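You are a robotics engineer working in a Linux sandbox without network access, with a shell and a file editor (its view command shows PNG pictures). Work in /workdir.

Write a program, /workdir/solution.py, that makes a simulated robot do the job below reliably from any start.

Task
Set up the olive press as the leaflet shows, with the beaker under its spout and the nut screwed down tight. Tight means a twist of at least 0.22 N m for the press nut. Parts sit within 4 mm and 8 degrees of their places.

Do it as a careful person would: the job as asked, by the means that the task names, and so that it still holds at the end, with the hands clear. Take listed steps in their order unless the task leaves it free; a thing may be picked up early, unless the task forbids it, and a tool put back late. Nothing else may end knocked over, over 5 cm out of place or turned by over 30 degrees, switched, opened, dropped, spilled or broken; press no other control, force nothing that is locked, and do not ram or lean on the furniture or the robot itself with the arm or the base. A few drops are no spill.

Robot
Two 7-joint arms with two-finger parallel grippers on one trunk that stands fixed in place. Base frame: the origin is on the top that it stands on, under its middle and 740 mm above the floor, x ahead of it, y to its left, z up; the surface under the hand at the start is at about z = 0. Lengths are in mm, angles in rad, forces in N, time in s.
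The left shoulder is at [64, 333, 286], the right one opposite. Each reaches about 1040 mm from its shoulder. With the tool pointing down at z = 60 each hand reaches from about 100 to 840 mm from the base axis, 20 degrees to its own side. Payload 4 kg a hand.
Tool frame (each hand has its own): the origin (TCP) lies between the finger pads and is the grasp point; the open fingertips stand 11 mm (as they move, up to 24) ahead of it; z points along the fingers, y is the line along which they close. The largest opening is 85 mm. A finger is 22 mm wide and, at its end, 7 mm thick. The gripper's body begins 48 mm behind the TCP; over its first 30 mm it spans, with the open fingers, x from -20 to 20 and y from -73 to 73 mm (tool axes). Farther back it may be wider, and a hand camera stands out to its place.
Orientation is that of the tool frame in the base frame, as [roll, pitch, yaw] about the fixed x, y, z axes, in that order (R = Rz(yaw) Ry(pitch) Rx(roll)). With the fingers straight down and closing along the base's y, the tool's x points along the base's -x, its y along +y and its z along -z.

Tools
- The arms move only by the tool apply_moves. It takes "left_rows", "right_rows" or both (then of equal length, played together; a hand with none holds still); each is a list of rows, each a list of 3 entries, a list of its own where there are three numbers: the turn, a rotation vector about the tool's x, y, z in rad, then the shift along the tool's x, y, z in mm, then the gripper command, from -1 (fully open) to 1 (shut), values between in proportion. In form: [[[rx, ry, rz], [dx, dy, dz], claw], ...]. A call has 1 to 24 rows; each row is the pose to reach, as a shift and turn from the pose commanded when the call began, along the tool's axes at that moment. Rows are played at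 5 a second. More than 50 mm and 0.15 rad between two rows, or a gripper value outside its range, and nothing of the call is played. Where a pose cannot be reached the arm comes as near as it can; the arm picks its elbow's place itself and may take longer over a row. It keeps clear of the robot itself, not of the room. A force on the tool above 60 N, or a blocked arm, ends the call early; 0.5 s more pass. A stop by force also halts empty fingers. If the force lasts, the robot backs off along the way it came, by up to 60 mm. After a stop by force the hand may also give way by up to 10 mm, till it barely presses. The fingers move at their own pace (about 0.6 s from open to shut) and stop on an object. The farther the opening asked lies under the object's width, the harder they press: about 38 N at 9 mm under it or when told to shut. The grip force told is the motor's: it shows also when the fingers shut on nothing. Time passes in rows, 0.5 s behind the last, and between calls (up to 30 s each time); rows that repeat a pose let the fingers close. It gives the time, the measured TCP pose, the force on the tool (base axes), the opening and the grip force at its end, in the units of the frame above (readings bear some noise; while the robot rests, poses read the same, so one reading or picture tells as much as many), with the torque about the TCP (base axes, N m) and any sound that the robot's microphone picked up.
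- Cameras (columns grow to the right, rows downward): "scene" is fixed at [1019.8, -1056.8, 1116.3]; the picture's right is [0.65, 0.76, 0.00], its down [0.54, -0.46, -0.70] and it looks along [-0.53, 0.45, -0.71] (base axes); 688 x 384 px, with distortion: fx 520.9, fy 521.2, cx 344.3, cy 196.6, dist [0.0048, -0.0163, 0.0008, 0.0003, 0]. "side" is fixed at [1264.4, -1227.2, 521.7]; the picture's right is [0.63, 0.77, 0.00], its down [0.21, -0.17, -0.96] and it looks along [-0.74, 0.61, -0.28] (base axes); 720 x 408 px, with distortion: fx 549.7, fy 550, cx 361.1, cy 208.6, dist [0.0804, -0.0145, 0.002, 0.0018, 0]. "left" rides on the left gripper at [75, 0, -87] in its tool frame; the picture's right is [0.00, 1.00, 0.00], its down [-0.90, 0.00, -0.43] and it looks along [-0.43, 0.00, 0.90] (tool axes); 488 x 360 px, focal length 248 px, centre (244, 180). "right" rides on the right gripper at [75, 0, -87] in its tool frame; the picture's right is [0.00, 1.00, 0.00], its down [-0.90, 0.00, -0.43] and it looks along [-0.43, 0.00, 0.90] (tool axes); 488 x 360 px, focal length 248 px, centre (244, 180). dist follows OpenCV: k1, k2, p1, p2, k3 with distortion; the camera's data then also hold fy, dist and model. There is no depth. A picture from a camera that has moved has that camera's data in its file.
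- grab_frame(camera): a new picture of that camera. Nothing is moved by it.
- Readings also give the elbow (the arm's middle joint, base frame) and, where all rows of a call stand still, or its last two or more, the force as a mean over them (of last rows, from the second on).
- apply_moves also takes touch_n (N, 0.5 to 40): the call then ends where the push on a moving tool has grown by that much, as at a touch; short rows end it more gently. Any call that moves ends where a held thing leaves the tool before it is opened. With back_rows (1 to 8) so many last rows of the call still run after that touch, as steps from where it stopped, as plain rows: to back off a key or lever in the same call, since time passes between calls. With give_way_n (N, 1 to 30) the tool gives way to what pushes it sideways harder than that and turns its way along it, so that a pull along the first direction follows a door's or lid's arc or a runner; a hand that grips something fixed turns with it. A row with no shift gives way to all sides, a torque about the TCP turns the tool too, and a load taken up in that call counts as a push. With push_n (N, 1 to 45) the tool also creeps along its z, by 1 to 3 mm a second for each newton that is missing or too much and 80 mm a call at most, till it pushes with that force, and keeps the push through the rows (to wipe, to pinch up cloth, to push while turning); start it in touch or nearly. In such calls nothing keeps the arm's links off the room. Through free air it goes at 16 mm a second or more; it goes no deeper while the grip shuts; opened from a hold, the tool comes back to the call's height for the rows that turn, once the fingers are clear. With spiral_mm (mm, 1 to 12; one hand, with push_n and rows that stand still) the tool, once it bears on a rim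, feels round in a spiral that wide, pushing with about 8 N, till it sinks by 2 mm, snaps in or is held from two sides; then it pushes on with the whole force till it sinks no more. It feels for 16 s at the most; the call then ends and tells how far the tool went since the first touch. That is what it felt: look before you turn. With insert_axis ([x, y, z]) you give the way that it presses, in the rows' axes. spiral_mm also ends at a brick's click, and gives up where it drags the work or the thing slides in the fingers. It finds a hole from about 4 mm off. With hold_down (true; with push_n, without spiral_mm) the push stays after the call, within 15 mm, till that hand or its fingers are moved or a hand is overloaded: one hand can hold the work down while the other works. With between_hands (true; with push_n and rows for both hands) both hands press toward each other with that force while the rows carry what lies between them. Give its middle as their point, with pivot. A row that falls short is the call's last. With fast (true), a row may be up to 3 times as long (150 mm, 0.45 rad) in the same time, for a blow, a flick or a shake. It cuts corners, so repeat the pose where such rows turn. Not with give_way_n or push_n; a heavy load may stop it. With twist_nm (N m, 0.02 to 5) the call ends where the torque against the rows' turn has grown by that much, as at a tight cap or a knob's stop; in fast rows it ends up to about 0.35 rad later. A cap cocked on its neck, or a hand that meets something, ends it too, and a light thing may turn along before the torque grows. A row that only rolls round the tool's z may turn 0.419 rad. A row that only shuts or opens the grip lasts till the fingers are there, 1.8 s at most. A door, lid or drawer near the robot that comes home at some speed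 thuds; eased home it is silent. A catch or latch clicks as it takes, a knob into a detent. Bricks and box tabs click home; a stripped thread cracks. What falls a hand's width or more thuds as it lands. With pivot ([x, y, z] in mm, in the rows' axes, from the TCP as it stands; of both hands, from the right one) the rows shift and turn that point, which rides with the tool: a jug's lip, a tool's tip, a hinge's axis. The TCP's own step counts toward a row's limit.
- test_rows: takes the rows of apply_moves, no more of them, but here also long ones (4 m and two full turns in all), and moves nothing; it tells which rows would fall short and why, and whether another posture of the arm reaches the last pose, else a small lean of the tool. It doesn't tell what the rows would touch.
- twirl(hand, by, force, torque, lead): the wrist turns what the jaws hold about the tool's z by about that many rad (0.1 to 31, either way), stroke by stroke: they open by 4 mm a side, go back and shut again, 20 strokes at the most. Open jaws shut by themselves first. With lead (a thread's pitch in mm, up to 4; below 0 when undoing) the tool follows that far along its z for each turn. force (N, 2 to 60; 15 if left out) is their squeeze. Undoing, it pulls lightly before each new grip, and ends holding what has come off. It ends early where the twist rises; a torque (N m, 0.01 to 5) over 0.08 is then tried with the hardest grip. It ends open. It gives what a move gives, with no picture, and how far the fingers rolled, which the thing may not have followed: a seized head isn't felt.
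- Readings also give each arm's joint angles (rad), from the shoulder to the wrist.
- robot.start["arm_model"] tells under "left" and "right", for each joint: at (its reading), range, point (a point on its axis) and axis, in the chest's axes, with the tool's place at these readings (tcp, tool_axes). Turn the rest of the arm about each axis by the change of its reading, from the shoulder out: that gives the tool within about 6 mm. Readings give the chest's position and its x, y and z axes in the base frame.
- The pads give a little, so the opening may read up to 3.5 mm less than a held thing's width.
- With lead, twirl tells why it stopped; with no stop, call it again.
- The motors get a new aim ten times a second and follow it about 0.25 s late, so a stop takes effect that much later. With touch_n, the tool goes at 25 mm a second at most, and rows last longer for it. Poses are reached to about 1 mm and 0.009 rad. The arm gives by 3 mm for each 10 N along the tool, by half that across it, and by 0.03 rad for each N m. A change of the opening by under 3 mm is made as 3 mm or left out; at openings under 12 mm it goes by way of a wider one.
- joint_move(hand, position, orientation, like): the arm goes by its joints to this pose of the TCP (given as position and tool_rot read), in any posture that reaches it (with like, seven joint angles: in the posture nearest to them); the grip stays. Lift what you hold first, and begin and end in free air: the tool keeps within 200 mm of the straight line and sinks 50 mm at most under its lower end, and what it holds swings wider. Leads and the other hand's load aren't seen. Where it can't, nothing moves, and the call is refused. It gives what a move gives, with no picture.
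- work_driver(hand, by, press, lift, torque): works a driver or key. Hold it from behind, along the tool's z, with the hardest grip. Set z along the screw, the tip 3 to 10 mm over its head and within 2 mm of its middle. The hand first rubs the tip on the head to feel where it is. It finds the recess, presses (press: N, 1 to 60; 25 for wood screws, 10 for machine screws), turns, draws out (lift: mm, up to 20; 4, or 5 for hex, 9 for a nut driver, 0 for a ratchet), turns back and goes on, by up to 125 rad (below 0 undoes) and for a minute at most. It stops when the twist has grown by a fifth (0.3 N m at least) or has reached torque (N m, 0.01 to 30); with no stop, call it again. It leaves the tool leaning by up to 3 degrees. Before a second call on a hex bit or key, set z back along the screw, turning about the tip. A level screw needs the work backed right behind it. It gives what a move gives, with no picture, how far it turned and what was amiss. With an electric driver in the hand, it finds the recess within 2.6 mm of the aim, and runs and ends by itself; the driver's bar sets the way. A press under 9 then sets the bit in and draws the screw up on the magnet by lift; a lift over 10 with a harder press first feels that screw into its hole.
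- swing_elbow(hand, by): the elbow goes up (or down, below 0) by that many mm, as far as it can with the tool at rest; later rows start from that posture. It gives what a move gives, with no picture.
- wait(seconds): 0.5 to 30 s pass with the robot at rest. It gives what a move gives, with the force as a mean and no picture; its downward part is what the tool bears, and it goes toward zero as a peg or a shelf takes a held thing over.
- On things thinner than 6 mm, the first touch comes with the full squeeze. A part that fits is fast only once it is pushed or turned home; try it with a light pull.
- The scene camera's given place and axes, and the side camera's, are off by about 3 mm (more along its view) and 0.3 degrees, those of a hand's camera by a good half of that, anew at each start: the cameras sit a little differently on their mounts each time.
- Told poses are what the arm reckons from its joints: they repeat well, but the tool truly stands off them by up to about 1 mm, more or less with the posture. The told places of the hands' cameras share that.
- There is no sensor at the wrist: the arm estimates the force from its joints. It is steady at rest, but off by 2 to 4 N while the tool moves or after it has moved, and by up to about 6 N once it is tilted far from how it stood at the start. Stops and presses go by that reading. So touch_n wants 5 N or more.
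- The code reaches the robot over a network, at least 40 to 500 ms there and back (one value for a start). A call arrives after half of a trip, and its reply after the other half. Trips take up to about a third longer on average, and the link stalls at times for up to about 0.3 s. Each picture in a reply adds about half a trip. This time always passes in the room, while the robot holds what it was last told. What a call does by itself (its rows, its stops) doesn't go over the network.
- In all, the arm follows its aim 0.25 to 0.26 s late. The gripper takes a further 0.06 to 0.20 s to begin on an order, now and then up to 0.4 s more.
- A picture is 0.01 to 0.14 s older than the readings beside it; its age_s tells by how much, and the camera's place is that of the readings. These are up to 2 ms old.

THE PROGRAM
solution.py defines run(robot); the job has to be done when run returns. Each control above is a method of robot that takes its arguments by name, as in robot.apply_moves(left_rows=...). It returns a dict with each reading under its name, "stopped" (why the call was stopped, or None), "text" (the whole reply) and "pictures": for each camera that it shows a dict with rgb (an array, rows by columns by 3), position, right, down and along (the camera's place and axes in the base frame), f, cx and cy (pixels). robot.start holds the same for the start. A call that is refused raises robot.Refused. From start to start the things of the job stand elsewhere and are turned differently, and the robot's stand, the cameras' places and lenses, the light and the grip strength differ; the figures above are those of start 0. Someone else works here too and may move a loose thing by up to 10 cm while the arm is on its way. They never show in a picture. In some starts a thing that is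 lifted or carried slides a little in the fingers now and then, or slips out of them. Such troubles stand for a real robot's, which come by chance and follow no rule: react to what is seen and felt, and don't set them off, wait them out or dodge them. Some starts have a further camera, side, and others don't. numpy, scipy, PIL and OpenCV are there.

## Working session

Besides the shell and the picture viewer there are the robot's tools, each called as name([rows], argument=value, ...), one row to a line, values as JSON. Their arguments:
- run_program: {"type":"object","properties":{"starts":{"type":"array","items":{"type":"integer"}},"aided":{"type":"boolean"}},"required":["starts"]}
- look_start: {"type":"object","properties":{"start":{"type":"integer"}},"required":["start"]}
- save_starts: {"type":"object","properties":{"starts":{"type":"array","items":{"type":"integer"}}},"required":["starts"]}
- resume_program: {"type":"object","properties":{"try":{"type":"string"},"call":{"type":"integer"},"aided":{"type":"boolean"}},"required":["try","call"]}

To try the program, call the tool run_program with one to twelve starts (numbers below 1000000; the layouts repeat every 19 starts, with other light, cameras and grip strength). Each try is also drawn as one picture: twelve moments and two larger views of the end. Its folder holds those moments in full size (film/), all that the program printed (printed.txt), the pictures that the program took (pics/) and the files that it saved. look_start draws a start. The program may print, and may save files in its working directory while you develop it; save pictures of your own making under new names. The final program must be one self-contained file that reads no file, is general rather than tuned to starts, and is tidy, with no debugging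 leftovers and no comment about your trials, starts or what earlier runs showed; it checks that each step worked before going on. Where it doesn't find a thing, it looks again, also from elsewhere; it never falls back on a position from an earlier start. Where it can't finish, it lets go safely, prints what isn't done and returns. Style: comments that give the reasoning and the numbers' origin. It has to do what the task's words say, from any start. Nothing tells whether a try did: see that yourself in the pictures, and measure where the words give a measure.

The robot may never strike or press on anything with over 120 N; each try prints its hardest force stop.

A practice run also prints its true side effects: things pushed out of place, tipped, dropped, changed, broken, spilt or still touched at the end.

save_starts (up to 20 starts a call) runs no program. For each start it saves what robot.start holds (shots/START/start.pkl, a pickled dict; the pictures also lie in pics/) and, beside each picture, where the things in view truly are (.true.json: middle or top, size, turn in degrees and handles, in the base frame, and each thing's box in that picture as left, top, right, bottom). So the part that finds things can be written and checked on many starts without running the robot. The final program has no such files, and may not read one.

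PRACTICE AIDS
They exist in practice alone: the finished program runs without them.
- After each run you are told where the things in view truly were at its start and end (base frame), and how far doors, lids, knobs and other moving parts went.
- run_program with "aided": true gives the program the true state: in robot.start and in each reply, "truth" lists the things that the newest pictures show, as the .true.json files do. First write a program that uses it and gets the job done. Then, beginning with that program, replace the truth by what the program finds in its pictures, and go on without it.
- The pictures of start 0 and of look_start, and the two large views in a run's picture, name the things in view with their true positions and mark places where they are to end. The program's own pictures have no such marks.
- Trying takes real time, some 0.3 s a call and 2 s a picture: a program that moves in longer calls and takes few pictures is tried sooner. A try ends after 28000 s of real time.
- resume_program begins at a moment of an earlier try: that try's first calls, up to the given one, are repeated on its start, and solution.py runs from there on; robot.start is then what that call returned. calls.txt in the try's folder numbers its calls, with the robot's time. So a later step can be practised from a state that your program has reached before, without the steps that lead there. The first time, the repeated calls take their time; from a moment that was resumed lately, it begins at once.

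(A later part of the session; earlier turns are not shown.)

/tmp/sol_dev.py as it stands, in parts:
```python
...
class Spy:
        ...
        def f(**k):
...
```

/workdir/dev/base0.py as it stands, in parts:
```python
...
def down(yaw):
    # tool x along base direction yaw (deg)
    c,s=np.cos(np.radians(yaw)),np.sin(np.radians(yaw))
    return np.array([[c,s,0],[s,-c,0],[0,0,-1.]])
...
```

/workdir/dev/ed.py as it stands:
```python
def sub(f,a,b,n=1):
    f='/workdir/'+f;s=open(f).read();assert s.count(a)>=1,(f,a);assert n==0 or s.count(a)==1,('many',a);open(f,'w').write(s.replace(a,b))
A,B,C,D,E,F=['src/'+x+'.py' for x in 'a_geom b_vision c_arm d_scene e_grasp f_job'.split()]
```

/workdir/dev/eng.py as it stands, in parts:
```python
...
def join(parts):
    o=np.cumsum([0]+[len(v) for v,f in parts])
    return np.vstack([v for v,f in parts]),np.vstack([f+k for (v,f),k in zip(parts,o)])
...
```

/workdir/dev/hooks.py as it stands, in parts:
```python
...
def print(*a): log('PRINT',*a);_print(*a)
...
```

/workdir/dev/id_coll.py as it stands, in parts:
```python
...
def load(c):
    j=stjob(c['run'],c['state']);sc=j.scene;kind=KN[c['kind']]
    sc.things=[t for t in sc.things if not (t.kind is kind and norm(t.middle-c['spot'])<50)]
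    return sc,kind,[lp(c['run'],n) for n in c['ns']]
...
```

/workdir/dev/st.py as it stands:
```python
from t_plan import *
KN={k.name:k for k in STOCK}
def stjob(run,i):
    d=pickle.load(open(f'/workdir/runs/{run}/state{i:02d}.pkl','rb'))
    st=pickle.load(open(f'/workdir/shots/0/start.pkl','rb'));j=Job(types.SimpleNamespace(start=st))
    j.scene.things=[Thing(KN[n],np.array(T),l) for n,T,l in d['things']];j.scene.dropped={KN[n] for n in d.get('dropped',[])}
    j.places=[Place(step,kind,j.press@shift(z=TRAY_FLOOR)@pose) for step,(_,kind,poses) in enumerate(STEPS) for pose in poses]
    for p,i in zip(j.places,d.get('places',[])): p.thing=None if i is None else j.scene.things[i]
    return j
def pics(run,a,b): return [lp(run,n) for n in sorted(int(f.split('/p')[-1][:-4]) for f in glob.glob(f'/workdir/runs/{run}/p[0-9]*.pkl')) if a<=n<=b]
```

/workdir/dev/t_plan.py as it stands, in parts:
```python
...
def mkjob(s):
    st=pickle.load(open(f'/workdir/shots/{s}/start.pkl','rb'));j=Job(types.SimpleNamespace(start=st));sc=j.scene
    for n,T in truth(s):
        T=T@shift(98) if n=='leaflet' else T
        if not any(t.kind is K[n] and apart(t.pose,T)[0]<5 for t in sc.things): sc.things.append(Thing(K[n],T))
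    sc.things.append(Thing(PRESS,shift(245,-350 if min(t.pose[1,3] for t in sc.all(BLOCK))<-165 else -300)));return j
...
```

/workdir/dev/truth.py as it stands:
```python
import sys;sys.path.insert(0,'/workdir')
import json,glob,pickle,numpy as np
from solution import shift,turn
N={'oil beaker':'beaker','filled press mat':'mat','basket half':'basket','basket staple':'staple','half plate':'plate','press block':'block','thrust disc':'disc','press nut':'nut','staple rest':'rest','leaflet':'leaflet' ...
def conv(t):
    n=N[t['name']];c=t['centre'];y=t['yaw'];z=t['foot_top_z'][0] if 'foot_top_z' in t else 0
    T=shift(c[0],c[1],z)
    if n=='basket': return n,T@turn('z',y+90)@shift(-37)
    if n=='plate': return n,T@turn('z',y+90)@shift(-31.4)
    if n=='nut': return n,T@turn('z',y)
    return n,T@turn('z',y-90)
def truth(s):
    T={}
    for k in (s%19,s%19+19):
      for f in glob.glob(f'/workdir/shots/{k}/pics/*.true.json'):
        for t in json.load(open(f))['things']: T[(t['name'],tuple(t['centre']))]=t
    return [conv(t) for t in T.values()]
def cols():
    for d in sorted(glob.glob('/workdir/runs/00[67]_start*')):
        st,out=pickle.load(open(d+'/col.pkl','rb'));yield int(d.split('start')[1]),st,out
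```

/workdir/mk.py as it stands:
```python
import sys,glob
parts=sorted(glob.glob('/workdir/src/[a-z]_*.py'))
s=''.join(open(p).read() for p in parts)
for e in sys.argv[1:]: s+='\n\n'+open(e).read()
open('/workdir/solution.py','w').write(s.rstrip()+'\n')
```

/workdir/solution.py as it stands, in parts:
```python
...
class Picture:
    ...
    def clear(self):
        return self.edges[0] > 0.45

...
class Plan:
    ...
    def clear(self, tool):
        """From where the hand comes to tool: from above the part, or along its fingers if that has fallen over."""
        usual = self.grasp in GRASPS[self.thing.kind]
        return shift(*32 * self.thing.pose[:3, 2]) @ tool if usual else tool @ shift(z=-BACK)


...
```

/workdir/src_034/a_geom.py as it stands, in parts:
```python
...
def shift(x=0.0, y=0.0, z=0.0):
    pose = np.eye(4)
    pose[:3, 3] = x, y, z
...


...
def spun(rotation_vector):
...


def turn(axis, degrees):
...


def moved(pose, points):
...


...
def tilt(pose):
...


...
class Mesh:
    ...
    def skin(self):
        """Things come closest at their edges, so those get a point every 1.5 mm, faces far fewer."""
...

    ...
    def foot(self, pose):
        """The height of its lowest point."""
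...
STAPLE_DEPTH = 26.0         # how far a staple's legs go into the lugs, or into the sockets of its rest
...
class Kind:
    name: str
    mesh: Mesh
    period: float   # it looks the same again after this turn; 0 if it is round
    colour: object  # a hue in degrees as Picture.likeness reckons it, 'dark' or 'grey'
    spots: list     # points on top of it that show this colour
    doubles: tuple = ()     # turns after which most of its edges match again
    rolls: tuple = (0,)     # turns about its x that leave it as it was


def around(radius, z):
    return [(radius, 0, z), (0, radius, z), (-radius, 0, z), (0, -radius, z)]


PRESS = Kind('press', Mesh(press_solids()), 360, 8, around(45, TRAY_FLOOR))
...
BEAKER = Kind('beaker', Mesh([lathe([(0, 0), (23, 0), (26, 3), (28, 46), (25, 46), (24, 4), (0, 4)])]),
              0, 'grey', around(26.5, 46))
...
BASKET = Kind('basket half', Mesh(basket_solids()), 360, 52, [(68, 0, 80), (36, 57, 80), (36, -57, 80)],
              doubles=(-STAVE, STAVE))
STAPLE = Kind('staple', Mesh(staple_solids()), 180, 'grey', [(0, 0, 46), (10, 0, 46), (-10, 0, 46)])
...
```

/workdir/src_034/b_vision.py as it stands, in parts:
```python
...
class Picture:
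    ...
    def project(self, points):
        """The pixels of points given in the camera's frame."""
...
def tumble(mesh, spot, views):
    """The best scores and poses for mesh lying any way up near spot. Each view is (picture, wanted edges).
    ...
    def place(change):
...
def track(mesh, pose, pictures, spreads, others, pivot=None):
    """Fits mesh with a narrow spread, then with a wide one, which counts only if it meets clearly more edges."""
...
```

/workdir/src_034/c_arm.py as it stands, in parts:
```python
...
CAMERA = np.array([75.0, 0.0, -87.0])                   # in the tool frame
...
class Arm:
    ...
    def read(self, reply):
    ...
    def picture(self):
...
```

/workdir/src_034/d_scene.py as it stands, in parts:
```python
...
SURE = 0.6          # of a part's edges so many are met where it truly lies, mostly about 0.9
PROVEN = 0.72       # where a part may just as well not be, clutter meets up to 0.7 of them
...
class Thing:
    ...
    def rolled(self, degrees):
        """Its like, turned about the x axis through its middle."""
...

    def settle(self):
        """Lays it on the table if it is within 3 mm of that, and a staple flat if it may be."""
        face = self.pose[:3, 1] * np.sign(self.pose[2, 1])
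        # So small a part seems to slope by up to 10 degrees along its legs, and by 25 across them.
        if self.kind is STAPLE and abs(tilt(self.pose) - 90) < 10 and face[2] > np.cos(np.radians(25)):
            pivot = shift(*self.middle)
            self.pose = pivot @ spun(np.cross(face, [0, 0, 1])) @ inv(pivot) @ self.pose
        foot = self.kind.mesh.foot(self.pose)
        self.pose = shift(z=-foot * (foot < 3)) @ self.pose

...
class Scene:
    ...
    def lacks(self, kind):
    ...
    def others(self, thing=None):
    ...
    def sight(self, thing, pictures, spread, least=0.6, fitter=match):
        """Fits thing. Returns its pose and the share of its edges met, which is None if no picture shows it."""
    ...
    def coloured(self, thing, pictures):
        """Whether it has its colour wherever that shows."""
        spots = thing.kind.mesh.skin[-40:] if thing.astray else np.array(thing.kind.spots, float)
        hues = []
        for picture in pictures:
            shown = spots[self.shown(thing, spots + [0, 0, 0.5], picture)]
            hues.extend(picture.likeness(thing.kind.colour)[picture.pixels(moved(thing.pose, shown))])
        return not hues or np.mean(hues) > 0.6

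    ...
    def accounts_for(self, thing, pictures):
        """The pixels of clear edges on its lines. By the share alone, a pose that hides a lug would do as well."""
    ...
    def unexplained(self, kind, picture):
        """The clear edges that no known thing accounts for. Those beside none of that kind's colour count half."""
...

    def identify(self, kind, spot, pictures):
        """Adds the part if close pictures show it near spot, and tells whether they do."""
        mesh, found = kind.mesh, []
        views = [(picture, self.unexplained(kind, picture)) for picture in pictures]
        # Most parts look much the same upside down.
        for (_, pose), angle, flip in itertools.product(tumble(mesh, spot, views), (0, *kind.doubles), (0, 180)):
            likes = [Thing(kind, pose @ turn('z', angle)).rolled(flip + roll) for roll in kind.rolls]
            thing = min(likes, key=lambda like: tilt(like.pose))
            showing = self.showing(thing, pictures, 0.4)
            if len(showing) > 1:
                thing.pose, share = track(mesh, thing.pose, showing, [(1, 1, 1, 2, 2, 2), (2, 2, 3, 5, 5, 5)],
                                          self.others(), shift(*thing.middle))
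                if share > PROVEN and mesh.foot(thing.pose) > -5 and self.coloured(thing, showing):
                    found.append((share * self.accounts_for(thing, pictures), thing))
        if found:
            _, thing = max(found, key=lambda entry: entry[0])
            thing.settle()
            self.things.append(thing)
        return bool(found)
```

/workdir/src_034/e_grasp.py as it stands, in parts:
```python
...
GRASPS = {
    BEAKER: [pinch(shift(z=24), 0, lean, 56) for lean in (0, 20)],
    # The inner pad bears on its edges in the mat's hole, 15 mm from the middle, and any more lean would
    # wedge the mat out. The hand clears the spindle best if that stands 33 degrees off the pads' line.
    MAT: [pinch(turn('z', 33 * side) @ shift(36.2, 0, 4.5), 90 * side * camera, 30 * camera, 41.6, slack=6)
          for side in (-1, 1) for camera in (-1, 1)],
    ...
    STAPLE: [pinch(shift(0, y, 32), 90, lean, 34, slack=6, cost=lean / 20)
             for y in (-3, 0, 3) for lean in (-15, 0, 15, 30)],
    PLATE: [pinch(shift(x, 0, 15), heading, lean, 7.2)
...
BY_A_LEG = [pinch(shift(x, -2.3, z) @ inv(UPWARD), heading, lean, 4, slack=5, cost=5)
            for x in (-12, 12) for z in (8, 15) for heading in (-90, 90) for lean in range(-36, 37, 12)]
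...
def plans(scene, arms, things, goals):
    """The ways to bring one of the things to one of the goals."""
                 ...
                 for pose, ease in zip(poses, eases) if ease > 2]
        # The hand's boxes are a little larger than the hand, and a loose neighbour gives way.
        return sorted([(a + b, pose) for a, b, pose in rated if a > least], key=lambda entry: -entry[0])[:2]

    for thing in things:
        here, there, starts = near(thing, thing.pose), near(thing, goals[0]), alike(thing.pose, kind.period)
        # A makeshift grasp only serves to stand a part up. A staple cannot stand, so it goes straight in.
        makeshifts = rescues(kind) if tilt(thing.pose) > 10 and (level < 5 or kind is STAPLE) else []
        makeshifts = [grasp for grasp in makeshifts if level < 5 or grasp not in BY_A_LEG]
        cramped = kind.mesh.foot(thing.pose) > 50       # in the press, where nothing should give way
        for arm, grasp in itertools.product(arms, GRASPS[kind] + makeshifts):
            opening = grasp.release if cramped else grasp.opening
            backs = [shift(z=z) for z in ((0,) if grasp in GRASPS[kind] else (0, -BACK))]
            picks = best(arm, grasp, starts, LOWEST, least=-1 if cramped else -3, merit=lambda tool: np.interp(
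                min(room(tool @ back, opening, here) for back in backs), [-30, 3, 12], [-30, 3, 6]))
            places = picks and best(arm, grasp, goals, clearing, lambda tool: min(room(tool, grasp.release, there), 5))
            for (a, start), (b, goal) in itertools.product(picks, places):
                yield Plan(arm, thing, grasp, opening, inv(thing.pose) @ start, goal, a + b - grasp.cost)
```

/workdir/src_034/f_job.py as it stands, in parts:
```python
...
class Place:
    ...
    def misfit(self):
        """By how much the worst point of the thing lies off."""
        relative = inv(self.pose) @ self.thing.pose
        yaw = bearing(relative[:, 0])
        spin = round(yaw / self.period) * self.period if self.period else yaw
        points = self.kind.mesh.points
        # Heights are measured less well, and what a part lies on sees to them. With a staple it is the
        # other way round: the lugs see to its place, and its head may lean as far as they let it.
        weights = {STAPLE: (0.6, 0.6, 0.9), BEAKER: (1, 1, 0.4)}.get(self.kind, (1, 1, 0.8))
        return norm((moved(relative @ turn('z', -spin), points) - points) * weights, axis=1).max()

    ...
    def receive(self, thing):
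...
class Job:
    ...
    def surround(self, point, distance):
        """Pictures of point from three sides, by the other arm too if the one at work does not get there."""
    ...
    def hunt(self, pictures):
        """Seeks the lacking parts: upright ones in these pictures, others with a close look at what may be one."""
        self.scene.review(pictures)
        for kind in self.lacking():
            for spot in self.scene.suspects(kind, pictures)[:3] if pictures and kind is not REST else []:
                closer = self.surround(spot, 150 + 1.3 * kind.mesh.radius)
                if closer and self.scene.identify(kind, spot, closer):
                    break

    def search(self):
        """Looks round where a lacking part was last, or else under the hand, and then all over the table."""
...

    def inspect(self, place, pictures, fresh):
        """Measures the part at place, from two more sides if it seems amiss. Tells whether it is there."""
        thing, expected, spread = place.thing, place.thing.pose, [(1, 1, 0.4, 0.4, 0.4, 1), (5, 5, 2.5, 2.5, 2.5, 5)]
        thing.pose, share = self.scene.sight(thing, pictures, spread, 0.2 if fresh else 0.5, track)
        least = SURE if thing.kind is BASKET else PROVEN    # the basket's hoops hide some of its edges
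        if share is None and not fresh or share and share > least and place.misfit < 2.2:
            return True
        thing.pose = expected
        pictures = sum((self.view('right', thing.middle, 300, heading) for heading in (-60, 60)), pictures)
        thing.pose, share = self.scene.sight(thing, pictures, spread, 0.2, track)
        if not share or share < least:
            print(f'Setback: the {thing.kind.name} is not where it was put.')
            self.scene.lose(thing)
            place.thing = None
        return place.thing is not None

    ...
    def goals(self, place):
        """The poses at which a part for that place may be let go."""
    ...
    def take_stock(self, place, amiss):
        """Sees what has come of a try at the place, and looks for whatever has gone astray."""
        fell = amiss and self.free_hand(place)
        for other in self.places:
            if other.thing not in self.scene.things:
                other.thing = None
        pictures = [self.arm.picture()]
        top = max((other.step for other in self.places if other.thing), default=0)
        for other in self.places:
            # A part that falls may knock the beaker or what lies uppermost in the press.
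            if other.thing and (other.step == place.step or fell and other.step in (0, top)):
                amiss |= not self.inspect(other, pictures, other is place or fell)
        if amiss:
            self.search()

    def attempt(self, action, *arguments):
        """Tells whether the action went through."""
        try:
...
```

```bash
cd /workdir; export OMP_NUM_THREADS=1 PYTHONPATH=$PYTHONPATH:dev; cat > /tmp/e1.py <<'EOF'
from ed import *
sub(D,'''        """Lays it on the table if it is within 3 mm of that, and a staple flat if it may be."""
        face = self.pose[:3, 1] * np.sign(self.pose[2, 1])
        # So small a part seems to slope by up to 10 degrees along its legs, and by 25 across them.
        if self.kind is STAPLE and abs(tilt(self.pose) - 90) < 10 and face[2] > np.cos(np.radians(25)):
            pivot = shift(*self.middle)
            self.pose = pivot @ spun(np.cross(face, [0, 0, 1])) @ inv(pivot) @ self.pose
        foot''','''        """Lays it on the table if it is within 3 mm of that, and sets a staple flat or upright if it may be."""
        face = self.pose[:3, 1] * np.sign(self.pose[2, 1])
        # So small a part seems to slope by up to 10 degrees along its legs, and by 25 across them.
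        if self.kind is STAPLE and abs(tilt(self.pose) - 90) < 10 and face[2] > np.cos(np.radians(25)):
            self.level(face, self.middle)
        elif self.kind is STAPLE and tilt(self.pose) < 10:      # then only its head is in sight
            self.level(self.pose[:3, 2], moved(self.pose, np.array([0, 0, 37])))
        foot''')
sub(D,'''    def settle(self):''','''    def level(self, axis, pivot):
        """Turns it about the pivot until that axis, which is nearly upright, is quite so."""
        self.pose = shift(*pivot) @ spun(np.cross(axis, [0, 0, 1])) @ shift(*-pivot) @ self.pose

    def settle(self):''')
sub(D,'''        spots = thing.kind.mesh.skin[-40:] if thing.astray else np.array(thing.kind.spots, float)
''','''        spots = thing.kind.mesh.skin[-40:] if tilt(thing.pose) > 40 else np.array(thing.kind.spots, float)
''')
s=open('/workdir/'+D).read();i=s.index('    def identify(')
s=s[:i]+'''    def identify(self, kind, spot, pictures):
        """Adds the part if close pictures show it near spot, and returns it."""
        views, guesses = [(picture, self.unexplained(kind, picture)) for picture in pictures], []
        # Most parts look much the same upside down.
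        for (_, pose), angle, flip in itertools.product(tumble(kind.mesh, spot, views), (0, *kind.doubles), (0, 180)):
            likes = [Thing(kind, pose @ turn('z', angle)).rolled(flip + roll) for roll in kind.rolls]
            guesses.append(min(likes, key=lambda like: tilt(like.pose)))
        return self.adopt(guesses, pictures)

    def adopt(self, guesses, pictures):
        """Adds that guess at a part which close pictures bear out best, if any, and returns it."""
        found = []
        for thing in guesses:
            mesh, showing = thing.kind.mesh, self.showing(thing, pictures, 0.4)
            if len(showing) > 1:
                thing.pose, share = track(mesh, thing.pose, showing, [(1, 1, 1, 2, 2, 2), (2, 2, 3, 5, 5, 5)],
                                          self.others(), shift(*thing.middle))
                if share > PROVEN and mesh.foot(thing.pose) > -5 and self.coloured(thing, showing):
                    found.append((share * self.accounts_for(thing, pictures), thing))
        if not found:
            return None
        _, thing = max(found, key=lambda entry: entry[0])
        thing.settle()
        self.things.append(thing)
        return thing
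'''
open('/workdir/'+D,'w').write(s)
sub(E,'for lean in (-15, 0, 15, 30)]','for lean in (-15, 0, 15)]')
sub(E,'''        makeshifts = [grasp for grasp in makeshifts if level < 5 or grasp not in BY_A_LEG]
''','''        if level > 5:   # for that it takes a firm hold, and the camera far enough aside to see the legs
            makeshifts = [grasp for grasp in makeshifts
                          if grasp not in BY_A_LEG and norm(moved(grasp.tool, CAMERA)[:2]) > 35]
''')
sub(F,'''        # Heights are measured less well, and what a part lies on sees to them. With a staple it is the
        # other way round: the lugs see to its place, and its head may lean as far as they let it.
        weights = {STAPLE: (0.6, 0.6, 0.9), BEAKER: (1, 1, 0.4)}.get(self.kind, (1, 1, 0.8))''','''        # Heights are measured less well, and what a part lies on sees to them. With a staple it is the
        # other way round: the lugs see to its place, and it is its height that tells whether it is in.
        weights = {STAPLE: (0.6, 0.6, 0.8), BEAKER: (1, 1, 0.4)}.get(self.kind, (1, 1, 0.8))''')
sub(F,'''        least = SURE if thing.kind is BASKET else PROVEN    # the basket's hoops hide some of its edges
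''','''        thing.settle()
        least = SURE if thing.kind is BASKET else PROVEN    # the basket's hoops hide some of its edges
''')
sub(F,'''        thing.pose, share = self.scene.sight(thing, pictures, spread, 0.2, track)
        if not share or share < least:''','''        thing.pose, share = self.scene.sight(thing, pictures, spread, 0.2, track)
        thing.settle()
        if not share or share < least:''')
sub(F,'''    def inspect(self, place, pictures, fresh):''','''    def reclaim(self, place):
        """Looks whether a part that is nowhere to be seen has got into the place, which hides much of it."""
        kind, poses = place.kind, [place.pose]
        if kind is STAPLE:      # with only 10 mm of its legs in the lugs, it leans by 25 degrees
            poses += [place.pose @ shift(z=STAPLE_DEPTH) @ turn('x', lean) @ shift(z=-10) for lean in (-25, 25)]
        guesses = [Thing(kind, pose) for pose in poses]
        thing = self.scene.adopt(guesses, self.surround(guesses[0].middle, kind.close))
        if thing and tilt(thing.pose) < 5:
            place.receive(thing)

    def inspect(self, place, pictures, fresh):''')
sub(F,'self.surround(spot, 150 + 1.3 * kind.mesh.radius)','self.surround(spot, kind.close)')
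sub(F,'''        if amiss:
            self.search()
''','''        if amiss:
            self.search()
            if place.thing is None and self.scene.lacks(place.kind):
                self.reclaim(place)
''')
sub(A,'''    rolls: tuple = (0,)     # turns about its x that leave it as it was
''','''    rolls: tuple = (0,)     # turns about its x that leave it as it was

    @property
    def close(self):
        """The distance for a close look, at which the fingers stay clear of it and it fits into the picture."""
        return 150 + 1.3 * self.mesh.radius
''')
EOF
python3 /tmp/e1.py && python3 mk.py && cat dev/t_plan.py dev/lp.py; ls runs/035_start86/p5*.pkl; grep -n "STATE\|PRINT\|identify\|inspect\|plan" runs/035_start86/log.txt | tail -60
```

```text
from lp import *
from truth import truth
import time,types
K=dict(beaker=BEAKER,mat=MAT,basket=BASKET,plate=PLATE,block=BLOCK,disc=DISC,nut=NUT,rest=REST,leaflet=LEAFLET,press=PRESS,staple=STAPLE)
def mkjob(s):
    st=pickle.load(open(f'/workdir/shots/{s}/start.pkl','rb'));j=Job(types.SimpleNamespace(start=st));sc=j.scene
    for n,T in truth(s):
        T=T@shift(98) if n=='leaflet' else T
        if not any(t.kind is K[n] and apart(t.pose,T)[0]<5 for t in sc.things): sc.things.append(Thing(K[n],T))
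    sc.things.append(Thing(PRESS,shift(245,-350 if min(t.pose[1,3] for t in sc.all(BLOCK))<-165 else -300)));return j
if __name__=='__main__':
  for s in map(int,sys.argv[1:]):
    j=mkjob(s);sc=j.scene;line=[];t0=time.time()
    for name,k,poses in STEPS:
      for g in poses:
        pc=Place(0,k,j.press@shift(z=TRAY_FLOOR)@g);th=[t for t in sc.all(k) if t.loose]
        if not th: line.append('none');continue
        pls=list(plans(sc,j.arms.values(),th,j.goals(pc)))
        if not pls: line.append("NOPLAN "+k.name+str(th[0].pose[:2,3]));th[0].pose=pc.pose;th[0].loose=False;continue
        pl=max(pls,key=lambda p:p.merit);c=sc.cloud(pl.thing);G=pl.grasp
        line.append('%s:%s n%d l%d r%.0f/%.1f e%d/%d'%(k.name[-5:],pl.arm.name[0],len(pls),round(np.degrees(np.arcsin(G.tool[2,0]))),room(pl.pick,G.opening,c),room(pl.place,G.release,c),pl.arm.ease(pl.pick),pl.arm.ease(pl.place)))
        pl.thing.pose=pc.pose;pl.thing.loose=False
    print(s,j.press[1,3],'%.0fs'%(time.time()-t0),' | '.join(line))
import sys;sys.path.insert(0,'/workdir')
import pickle,glob,numpy as np,cv2
from solution import *
np.set_printoptions(suppress=True,precision=1,linewidth=200)
def P6(T): u=unscrew(T);return np.r_[u[:3],np.degrees(u[3:])]
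def lp(run,n):
    d=pickle.load(open(f'/workdir/runs/{run}/p{n:03d}.pkl','rb'))
    return Picture(dict(rgb=cv2.imdecode(d['png'],1),f=d['f'],cx=d['c'][0],cy=d['c'][1]),d['tool'],d['mount'],d['opening'])
def ov(p,items,k=6,box=None,gam=.75):
    im=cv2.resize(p.rgb[:,:,::-1],None,fx=k,fy=k,interpolation=cv2.INTER_CUBIC);im=((im/255.)**gam*255).astype(np.uint8).copy()
    for mesh,T,*o in items:
        e=inv(p.eye);pts,_=p.outline(mesh,e@T,[m.front(e@w) for m,w in (o[0] if o else [])])
        for u,v in p.project(pts): cv2.circle(im,(int((k*(u+.5)-.5)*16),int((k*(v+.5)-.5)*16)),16 if k>2 else 10,(0,255,0),-1,cv2.LINE_AA,4)
    return im if box is None else im[box[1]*k:box[3]*k,box[0]*k:box[2]*k]
def mont(ims,cols,out='/workdir/v/a.png'):
    while len(ims)%cols: ims.append(0*ims[0])
    cv2.imwrite(out,np.vstack([np.hstack(ims[i:i+cols]) for i in range(0,len(ims),cols)]))
runs/035_start86/p507.pkl
runs/035_start86/p514.pkl
runs/035_start86/p521.pkl
runs/035_start86/p527.pkl
runs/035_start86/p534.pkl
runs/035_start86/p546.pkl
runs/035_start86/p552.pkl
runs/035_start86/p559.pkl
runs/035_start86/p567.pkl
runs/035_start86/p573.pkl
runs/035_start86/p579.pkl
runs/035_start86/p586.pkl
runs/035_start86/p592.pkl
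runs/035_start86/p599.pkl
159:[1433 2114s]   identify staple 3 [ 504. -342.   17.] False best shares [36 36 36 35]
160:[1458 2153s]   identify staple 3 [ 266. -478.   17.] False best shares [59 58 55 51]
161:[1479 2184s]   identify staple 3 [ 444. -184.   16.] False best shares [41 39 36 33]
164:[1545 2288s]   identify staple 3 [ 434. -202.   24.] False best shares [48 45 44 41]
165:[1565 2317s]   identify staple 3 [ 373. -303.   50.] False best shares [60 59 56 55]
168:[1589 2353s]   identify staple 3 [ 177. -417.   16.] False best shares [37 36 33 29]
169:[1589 2353s] STATE 15
170:[1589 2353s] PRINT Setback: no staple is in sight.
171:[1593 2361s]   inspect staple other [   0.5   86.8  116.9   -1.5    5.7 -177.6] misfit 3.0 share [23 29 36 34 33] 
174:[1637 2435s]   identify staple 3 [ 506. -242.   16.] False best shares [40 39 37 36]
175:[1659 2467s]   identify staple 3 [ 267. -476.   16.] False best shares [56 55 52 52]
176:[1682 2501s]   identify staple 3 [ 430. -182.   20.] False best shares [59 57 56 52]
179:[1745 2598s]   identify staple 3 [ 514. -340.   17.] False best shares [45 43 43 41]
180:[1768 2632s]   identify staple 3 [ 431. -196.   51.] False best shares [48 48 46 46]
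181:[1768 2632s] STATE 16
182:[1768 2632s] PRINT Setback: no staple is in sight.
183:[1772 2641s]   inspect staple other [   0.5   86.8  116.9   -1.5    5.7 -177.6] misfit 3.0 share [30 42 46 46 46] 
186:[1816 2711s]   identify staple 3 [ 271. -519.   16.] False best shares [58 56 54 52]
187:[1839 2745s]   identify staple 3 [ 268. -480.   21.] False best shares [56 55 52 52]
188:[1860 2775s]   identify staple 3 [ 435. -185.   23.] False best shares [51 46 44 43]
191:[1926 2883s]   identify staple 3 [ 436. -202.   27.] False best shares [41 41 40 40]
192:[1946 2911s]   identify staple 3 [ 372. -289.   43.] False best shares [56 56 56 54]
193:[1968 2942s]   identify staple 3 [ 426. -388.   21.] False best shares [46 45 44 44]
194:[1968 2942s] STATE 17
195:[1968 2942s] PRINT Setback: no staple is in sight.
196:[1972 2950s]   inspect staple other [   0.5   86.8  116.9   -1.5    5.7 -177.6] misfit 3.0 share [39 42 43 40 41] 
199:[2016 3019s]   identify staple 3 [ 505. -234.   18.] False best shares [40 39 37 37]
200:[2038 3051s]   identify staple 3 [ 267. -481.   16.] False best shares [54 53 51 51]
201:[2061 3086s]   identify staple 3 [ 423. -186.   27.] False best shares [62 61 60 55]
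204:[2125 3188s]   identify staple 3 [ 514. -338.   16.] False best shares [46 43 42 39]
205:[2149 3225s]   identify staple 3 [ 515. -253.   15.] False best shares [37 35 34 33]
206:[2172 3257s]   identify staple 3 [ 414. -406.   24.] False best shares [48 48 45 45]
207:[2172 3257s] STATE 18
208:[2172 3257s] PRINT Setback: no staple is in sight.
209:[2176 3265s]   inspect staple other [   0.5   86.8  116.9   -1.5    5.7 -177.6] misfit 3.0 share [28 47 37 37 48] 
212:[2220 3334s]   identify staple 3 [ 505. -269.   16.] False best shares [34 34 34 32]
213:[2241 3364s]   identify staple 3 [ 388. -303.   55.] False best shares [57 56 51 50]
214:[2261 3392s]   identify staple 3 [ 424. -208.   28.] False best shares [62 59 56 52]
226:[2340 3524s]   identify staple 3 [513.  32.  15.] False best shares [45 42 39 38]
236:[2371 3576s]   identify staple 3 [ 416. -407.   25.] False best shares [54 53 49 48]
237:[2371 3576s] STATE 19
238:[2371 3576s] PRINT Setback: no staple is in sight.
239:[2375 3584s]   inspect staple other [   0.5   86.8  116.9   -1.5    5.7 -177.6] misfit 3.0 share [42 39 40 40 39] 
242:[2418 3652s]   identify staple 3 [ 270. -508.   16.] False best shares [54 53 51 51]
243:[2440 3684s]   identify staple 3 [ 387. -288.   32.] False best shares [64 57 55 48]
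244:[2461 3713s]   identify staple 3 [ 442. -184.   16.] False best shares [43 42 40 40]
247:[2527 3814s]   identify staple 3 [ 434. -200.   23.] False best shares [48 46 46 45]
248:[2547 3842s]   identify staple 3 [ 374. -289.   43.] False best shares [68 62 58 58]
249:[2569 3874s]   identify staple 3 [ 425. -392.   17.] False best shares [46 42 42 42]
250:[2569 3874s] STATE 20
251:[2569 3874s] PRINT Setback: no staple is in sight.
252:[2573 3882s]   inspect staple other [   0.5   86.8  116.9   -1.5    5.7 -177.6] misfit 3.0 share [35 36 36 40 39] 
255:[2617 3952s]   identify staple 3 [ 508. -228.   15.] False best shares [40 40 39 38]
256:[2639 3984s]   identify staple 3 [ 267. -475.   19.] False best shares [56 55 53 53]
257:[2662 4019s]   identify staple 3 [ 431. -178.   16.] False best shares [57 56 56 56]
260:[2726 4125s]   identify staple 3 [ 514. -289.   16.] False best shares [43 43 42 42]
261:[2751 4164s]   identify staple 3 [ 514. -334.   16.] False best shares [48 44 39 39]
262:[2773 4197s]   identify staple 3 [ 431. -212.   52.] False best shares [44 42 39 26]
263:[2773 4197s] STATE 21
264:[2773 4197s] PRINT Stopped: the staple could not be brought to its place. Not done: staples, half plates, lower blocks, upper blocks, thrust disc, nut, tightening.
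```

```bash
cd /workdir; export OMP_NUM_THREADS=1 PYTHONPATH=$PYTHONPATH:dev; grep -n "STATE\|PRINT\|identify\|inspect\|plan" runs/035_start86/log.txt | sed -n 20,62p | cut -c1-190; cat > /tmp/t1.py <<'EOF'
from st import *
run='035_start86'
j=stjob(run,10)
pl=[p for p in j.places if p.kind is STAPLE and p.thing is None][0];print(pl.pose[:3,3])
allp=sorted(int(f.split('/p')[-1][:-4]) for f in glob.glob(f'/workdir/runs/{run}/p[0-9]*.pkl'))
for n in allp:
    if n<470 or n>900: continue
    p=lp(run,n);m=moved(pl.pose,STAPLE.mesh.middle)
    d=norm(p.eye[:3,3]-m);px=p.project(moved(inv(p.eye),m))
    print(n,round(d),px.round())
EOF
python3 /tmp/t1.py
```

```text
44:[341 514s]   inspect basket half fresh [ 0.9  0.1 75.3 -0.2 -0.1 -0.2] misfit 1.2 share [85 83 84 83 85] 
45:[341 514s] STATE 7
46:[342 514s] plan staple   right at [ 307.6 -525.5   14.3] lean -15 room 9.4/2.8 ease 26/26
59:[393 585s]   inspect staple fresh [  1.2  85.9 118.    3.8   0.3  -1.5] misfit 2.4 share [80 89 91 90 90] SECOND LOOK
60:[393 585s] STATE 8
61:[394 585s] plan staple   right at [ 300.2 -468.8   14.2] lean -15 room 9.5/2.7 ease 21/16
68:[433 636s]   inspect staple other [  1.5  85.7 118.1   3.8   0.4  -1.2] misfit 2.4 share [93 93 92 92 92] SECOND LOOK
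69:[448 653s]   inspect staple fresh [ -1.9 -86.7 117.9   1.    8.7 178. ] misfit 3.0 share [71 91 90 90 91] SECOND LOOK
70:[448 653s] STATE 9
71:[449 653s] plan staple FALLEN tilt5 w34 -> tilt0  right at [ 242.9 -386.8  117.9] lean 30 room 4.8/5.2 ease 20/13
80:[473 687s] PRINT Setback: the staple catches on something.
86:[499 721s]   inspect staple other [  3.   85.1 119.3   2.1  -1.4  -0.8] misfit 3.1 share [77 88 91 89 89] SECOND LOOK
87:[514 739s] PRINT Setback: the staple is not where it was put.
88:[514 739s]   inspect LOST [65 59 62 65 63]
91:[559 808s]   identify staple 3 [ 250. -397.  178.] False best shares [61 56 54 53]
92:[579 836s]   identify staple 3 [ 267. -473.   19.] False best shares [67 62 61 61]
93:[599 863s]   identify staple 3 [ 392. -301.   47.] False best shares [58 56 55 55]
96:[668 963s]   identify staple 3 [ 282. -318.   60.] False best shares []
97:[690 993s]   identify staple 3 [ 415. -392.   18.] False best shares [50 49 46 45]
98:[715 1033s]   identify staple 3 [ 149. -385.   18.] False best shares [56 56 55 54]
99:[715 1033s] STATE 10
100:[720 1047s] plan staple   left at [ 247.7 -215.1  119.3] lean 0 room 6.3/5.1 ease 35/37
109:[763 1108s]   inspect staple fresh [   1.4   83.7  117.2   -0.    -0.4 -178.5] misfit 1.4 share [77 77 76 76 81] SECOND LOOK
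110:[763 1108s] STATE 11
111:[763 1108s] PRINT Setback: no staple is in sight.
112:[781 1126s]   inspect staple other [   0.5   86.8  116.9   -1.5    5.7 -177.6] misfit 3.0 share [85 96 95 95 96] SECOND LOOK
118:[823 1192s]   identify staple 3 [ 267. -480.   19.] False best shares [56 55 54 52]
119:[846 1226s]   identify staple 3 [ 440. -181.   17.] False best shares [48 48 45 45]
120:[866 1254s]   identify staple 3 [ 391. -291.   23.] False best shares [49 44 41 41]
123:[931 1350s]   identify staple 3 [ 378. -287.   38.] False best shares [62 61 59 57]
125:[954 1384s]   identify staple 3 [ 177. -419.   15.] False best shares [44 33 32 30]
127:[975 1414s]   identify staple 3 [ 427. -203.   24.] False best shares [57 49 48 47]
128:[975 1414s] STATE 12
129:[975 1414s] PRINT Setback: no staple is in sight.
130:[979 1422s]   inspect staple other [   0.5   86.8  116.9   -1.5    5.7 -177.6] misfit 3.0 share [23 32 42 44 43] 
133:[1024 1492s]   identify staple 3 [ 507. -238.   15.] False best shares [41 39 39 38]
134:[1046 1523s]   identify staple 3 [ 265. -472.   16.] False best shares [52 52 52 52]
135:[1069 1557s]   identify staple 3 [ 422. -183.   27.] False best shares [56 53 51 49]
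138:[1133 1656s]   identify staple 3 [ 514. -337.   16.] False best shares [43 42 42 41]
139:[1157 1693s]   identify staple 3 [ 514. -269.   17.] False best shares [38 36 35 34]
140:[1178 1723s]   identify staple 3 [ 369. -293.   21.] False best shares [66 59 57 56]
141:[1178 1723s] STATE 13
142:[1178 1723s] PRINT Setback: no staple is in sight.
[ 244.9 -382.7  117.4]
471 184 [248. 222.]
484 208 [250. 219.]
492 333 [388.  36.]
499 370 [243. 227.]
507 302 [244. 113.]
514 302 [245. 109.]
521 225 [243. 138.]
527 223 [242. 131.]
534 223 [249. 133.]
546 227 [263. 106.]
552 229 [241. 121.]
559 226 [231.  97.]
567 159 [394. 248.]
573 164 [138. 277.]
579 94 [ -86. -198.]
586 219 [552. 149.]
592 247 [209. 333.]
599 184 [-282.  -40.]
612 508 [  873. -2010.]
617 372 [ 531. -415.]
623 357 [ -26. -310.]
633 310 [295. 212.]
638 471 [305. 328.]
643 454 [258. 324.]
649 404 [-25. 119.]
656 206 [288.  34.]
662 178 [340. 197.]
668 181 [173. 215.]
677 196 [677. 317.]
683 212 [105. 432.]
690 164 [-1010.  -684.]
702 178 [247. 263.]
709 152 [107. 134.]
715 152 [298.  17.]
726 188 [ 249. -189.]
732 175 [ 248. -231.]
735 202 [ 259. -162.]
738 154 [ 270. -321.]
745 167 [ 263. -279.]
756 332 [386.  34.]
763 368 [242. 227.]
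767 368 [242. 227.]
774 333 [386.  35.]
781 370 [242. 227.]
790 226 [246. 139.]
796 223 [241. 133.]
803 223 [248. 131.]
811 147 [337. 370.]
817 140 [ 12. 228.]
823 92 [ 198. -528.]
833 256 [ 24241337. -57761432.]
839 307 [708. 428.]
846 313 [-27. 478.]
854 178 [ 915. -262.]
860 216 [373. 424.]
866 196 [-180.  290.]
877 565 [758.  94.]
882 431 [539. 169.]
887 364 [ 551. -241.]
896 308 [190. 207.]
```

```bash
cd /workdir; export OMP_NUM_THREADS=1 PYTHONPATH=$PYTHONPATH:dev; cat > /tmp/t1.py <<'EOF'
from st import *
run='035_start86'
allp=sorted(int(f.split('/p')[-1][:-4]) for f in glob.glob(f'/workdir/runs/{run}/p[0-9]*.pkl'))
def go(stn,a,b):
    j=stjob(run,stn)
    pl=[p for p in j.places if p.kind is STAPLE and p.thing is None][0]
    P=pics(run,a,b);j.surround=lambda *a:P
    t0=time.time();n=len(j.scene.things);j.reclaim(pl)
    t=j.scene.things[-1]
    print(stn,a,b,len(P),'found' if len(j.scene.things)>n else 'no',pl.thing is not None,t.middle,round(tilt(t.pose)),pl.thing and pl.misfit,round(time.time()-t0))
    return j,pl
j,pl=go(10,546,559)
t=j.scene.things[-1]
if t.kind is STAPLE:
    pls=sorted(plans(j.scene,j.arms.values(),[t],j.goals(pl)),key=lambda p:-p.merit)
    print(len(pls),[(p.arm.name,round(p.merit,1),p.grasp in GRASPS[STAPLE],p.grasp.width) for p in pls[:8]])
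go(10,521,534);go(12,790,803)
# later surround triples
j=stjob(run,12);pl=[p for p in j.places if p.kind is STAPLE and p.thing is None][0];m=moved(pl.pose,STAPLE.mesh.middle)
tr=[]
for n in allp:
    if n<900: continue
    p=lp(run,n);d=norm(p.eye[:3,3]-m);px=p.project(moved(inv(p.eye),m))
    if abs(d-225)<8 and abs(px[0]-244)<12: tr.append(n)
print(tr)
for i in range(0,len(tr)-2,3): go(12,tr[i],tr[i+2])
EOF
python3 /tmp/t1.py
```

```text
10 546 559 3 found False [ 244.2 -387.9  155.5] 27 None 1
94 [('right', np.float64(15.6), True, 34), ('right', np.float64(15.6), True, 34), ('right', np.float64(15.3), True, 34), ('right', np.float64(15.3), True, 34), ('right', np.float64(15.1), True, 34), ('right', np.float64(15.0), True, 34), ('right', np.float64(14.8), True, 34), ('right', np.float64(14.6), True, 34)]
10 521 534 3 found False [ 244.7 -388.6  155.8] 25 None 1
12 790 803 3 found False [ 244.2 -387.8  155.6] 27 None 1
[991, 997, 1004, 1191, 1197, 1203, 1399, 1405, 1412, 1604, 1610, 1617, 1781, 1787, 1794, 1983, 1989, 1996, 2184, 2190, 2197, 2383, 2389, 2396, 2584, 2590, 2597]
12 991 1004 3 found True [ 244.4 -380.3  142.4] 0 2.3178325907520314 1
12 1191 1203 3 found True [ 243.8 -379.6  139.7] 0 2.1286041068989543 1
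12 1399 1412 3 found True [ 244.1 -380.2  141. ] 0 1.776245973701693 1
12 1604 1617 3 found True [ 243.6 -379.7  139.6] 0 2.112282561171371 1
12 1781 1794 3 found True [ 243.8 -380.3  141. ] 0 1.8287799024724245 1
12 1983 1996 3 found True [ 244.1 -380.3  141.8] 0 1.973884574851446 1
12 2184 2197 3 found True [ 243.8 -379.8  139.7] 0 1.9555421203616745 1
12 2383 2396 3 found True [ 243.9 -379.8  140. ] 0 2.0145074981645656 1
12 2584 2597 3 found True [ 244.  -380.4  141.2] 0 1.840609776017798 1
```

```bash
cd /workdir; export OMP_NUM_THREADS=1 PYTHONPATH=$PYTHONPATH:dev; ls -d runs/* | tail -40 | tr '\n' ' '; cat > /tmp/t2.py <<'EOF'
from st import *
import solution
TR=[];_t=solution.track
def tr(*a,**k): r=_t(*a,**k);TR.append(r[1]);return r
solution.track=tr
for run in sys.argv[1:]:
    allp=sorted(int(f.split('/p')[-1][:-4]) for f in glob.glob(f'/workdir/runs/{run}/p[0-9]*.pkl'))
    line=[]
    for f in sorted(glob.glob(f'/workdir/runs/{run}/state*.pkl')):
        i=int(f[-6:-4]);d=pickle.load(open(f,'rb'));j=stjob(run,i)
        pl=next((p for p in j.places if p.thing is None),None)
        if pl is None or i==0: continue
        P=[lp(run,n) for n in allp if n<=d['calls']][-1:]*2
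        j.surround=lambda *a:P;TR.clear();n=len(j.scene.things);j.reclaim(pl)
        line.append('%s%s:%d'%('FOUND ' if len(j.scene.things)>n else '',pl.kind.name[-5:],100*max(TR,default=0)))
    print(run,' '.join(line))
EOF
python3 /tmp/t2.py 035_start83 $(ls -d runs/03[0-3]* | xargs -n1 basename | head -8)
```

```text
runs/026_start67 runs/026_start68 runs/026_start69 runs/026_start70 runs/026_start71 runs/027_start64 runs/027_start65 runs/027_start66 runs/027_start67 runs/027_start68 runs/027_start69 runs/027_start70 runs/027_start71 runs/028_start54 runs/028_start55 runs/028_start56 runs/028_start57 runs/028_start58 runs/028_start59 runs/028_start60 runs/028_start72 runs/029_start57 runs/030_start72 runs/031_start54 runs/032_start73 runs/032_start74 runs/033_start75 runs/033_start76 runs/033_start77 runs/033_start78 runs/033_start79 runs/033_start80 runs/034_start81 runs/034_start82 runs/034_start83 runs/034_start84 runs/034_start85 runs/034_start86 runs/035_start83 runs/035_start86 035_start83 mat:0 mat:0 mat:0 mat:58 mat:0 mat:0 mat:0  half:46  half:51  half:55 taple:0 taple:61 plate:63 plate:78 block:34 block:37 block:0 block:40  disc:37 nut:24
030_start72 taple:0 taple:77 plate:0
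031_start54 taple:0 taple:78 taple:0 taple:0 taple:0 taple:0 taple:0 taple:0 taple:0 taple:0 taple:0
032_start73 
032_start74 
033_start75 eaker:0 eaker:0 mat:0 mat:70 mat:0  half:74  half:0  half:62 taple:59 taple:0 taple:0 taple:0 taple:0 taple:0 taple:0 taple:0
033_start76 mat:0 mat:60 FOUND mat:96  half:68  half:66  half:50  half:0  half:0  half:0  half:0  half:0  half:0  half:0
033_start77 mat:0 mat:67 mat:0  half:55  half:53  half:0  half:0  half:42 taple:0 taple:0 taple:0 taple:52 plate:0 plate:0 plate:60 plate:61 plate:0 plate:62 block:49 block:45 block:0 block:49  disc:41 nut:28 nut:0 nut:0
033_start78 eaker:0 mat:0 eaker:29 mat:0 mat:59 mat:0  half:66  half:0  half:0  half:0  half:0  half:0  half:49 taple:0 taple:70 taple:0 taple:0 taple:0 taple:0 plate:70 plate:71 plate:0 block:60 block:41 block:53 block:0 block:56  disc:56 nut:44 nut:0 nut:0xargs: basename: terminated by signal 13
```

```bash
cd /workdir; grep -n "STATE\|PRINT\|identify\|inspect\|plan" runs/033_start76/log.txt | sed -n 1,24p | cut -c1-190; export OMP_NUM_THREADS=1 PYTHONPATH=$PYTHONPATH:dev; python3 dev/t_plan.py 0 1 2 3 4 5 6 7 8 9 10 11 12 13 14 15 16 17 18 2>&1 | tr '|' '\n' | grep -i "taple\|NOPLAN\|Error" | tr '\n' '|'
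```

```text
3:[109 145s] STATE 0
4:[110 145s] plan beaker  to [ 373. -300.] right at [ 156.7 -733.6    0. ] lean 0 room 20.0/19.6 ease 15/6
8:[147 244s]   inspect beaker fresh [128.1  -0.1  17.9  -0.    1.3  -0.1] misfit 1.5 share [61 89 84 84 86] 
9:[147 244s] STATE 1
10:[148 244s] plan mat   right at [ 419.8 -710.5    0.2] lean -30 room 19.3/3.4 ease 34/34
14:[187 309s]   inspect mat fresh [10.3  2.6 77.1  0.2  0.2 15. ] misfit 10.8 share [90 90 89 89 89] SECOND LOOK
15:[187 309s] STATE 2
16:[212 345s]   inspect mat fresh [ 0.8  0.  77.  -0.1  0.1  0.1] misfit 1.6 share [94 93 93 93 93] SECOND LOOK
17:[212 345s] STATE 3
18:[213 345s] plan mat   right at [ 412.5 -501.6    0.1] lean -30 room 19.0/3.8 ease 44/36
22:[252 410s]   inspect mat fresh [ 11.1   3.3 100.2   0.3   0.4  15.1] misfit 11.8 share [84 87 88 88 88] SECOND LOOK
23:[252 410s] STATE 4
24:[277 445s]   inspect mat fresh [  1.    0.5 100.    0.   -0.3   0.1] misfit 1.9 share [89 86 86 88 87] SECOND LOOK
25:[277 445s] STATE 5
26:[283 457s] plan basket half   left at [175.2 -89.7   0.2] lean 32 room 20.0/7.7 ease 20/30
30:[309 504s]   inspect basket half fresh [  0.8   0.4  75.3  -0.   -0.2 179.6] misfit 1.5 share [93 94 93 93 94] 
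31:[309 504s] STATE 6
32:[315 522s] plan basket half   right at [ 210.  -532.3    0.2] lean 20 room 20.0/8.4 ease 7/24
35:[330 553s] PRINT Setback: forced drop.
36:[350 580s]   inspect beaker fresh [128.    0.2  18.2  -0.    1.3  -0.1] misfit 1.6 share [84 84 84 84 84] SECOND LOOK
37:[366 604s]   inspect basket half fresh [  0.9   0.4  75.2   0.    0.2 179.6] misfit 1.7 share [84 84 83 83 84] SECOND LOOK
40:[410 682s]   identify basket half 3 [ 209. -514.   41.] (array([ 208., -515.,   41.]), 'tilt', 179) best shares [86 86 83 82]
41:[410 682s] STATE 7
42:[411 682s] plan basket half FALLEN tilt179 w26 -> tilt89  right at [ 246.  -518.3   81.1] lean 30 room 13.9/20.0 ease 40/36
 taple:r n54 l-15 r10/3.1 e25/26 | taple:r n30 l-15 r10/3.1 e20/16 | taple:r n48 l-15 r10/3.1 e27/26 | taple:r n24 l-15 r9/3.1 e22/16 | taple:r n56 l-15 r9/3.1 e26/26 | taple:r n32 l-15 r9/3.1 e21/16 | taple:r n48 l-15 r9/3.1 e26/26 | taple:r n24 l-15 r9/3.1 e31/16 | taple:r n48 l-15 r9/3.1 e28/26 | taple:r n24 l-15 r9/3.1 e22/16 | taple:r n48 l-15 r10/3.1 e26/26 | taple:r n24 l-15 r10/3.1 e21/16 | taple:r n48 l-15 r10/3.1 e24/26 | taple:r n24 l-15 r10/3.1 e30/16 | taple:r n48 l-15 r9/3.1 e28/26 | taple:r n24 l-15 r9/3.1 e23/16 | taple:r n48 l-15 r9/3.1 e31/17 | taple:r n24 l-15 r9/3.1 e25/24 | taple:r n72 l0 r20/5.4 e15/9 | taple:r n36 l0 r20/5.4 e11/13 | taple:r n48 l-15 r10/3.1 e22/26 | taple:r n24 l-15 r9/3.1 e27/16 | taple:r n48 l-15 r10/3.1 e30/26 | taple:r n24 l-15 r10/3.1 e24/16 | taple:r n48 l-15 r9/3.1 e28/26 | taple:r n24 l-15 r10/3.1 e22/16 | taple:r n48 l-15 r10/3.1 e29/26 | taple:r n24 l-15 r9/3.1 e23/16 | taple:r n66 l-15 r10/3.1 e20/26 | taple:r n30 l-15 r10/3.1 e15/16 | taple:r n48 l-15 r10/3.1 e26/26 | taple:r n24 l-15 r10/3.1 e21/16 | taple:r n48 l-15 r10/3.1 e25/26 | taple:r n24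 l-15 r10/3.1 e20/16 | taple:r n72 l-15 r9/3.1 e28/26 | taple:r n36 l-15 r10/3.1 e23/16 | taple:r n48 l-15 r10/3.1 e32/17 | taple:r n24 l-15 r10/3.1 e27/24 |
```

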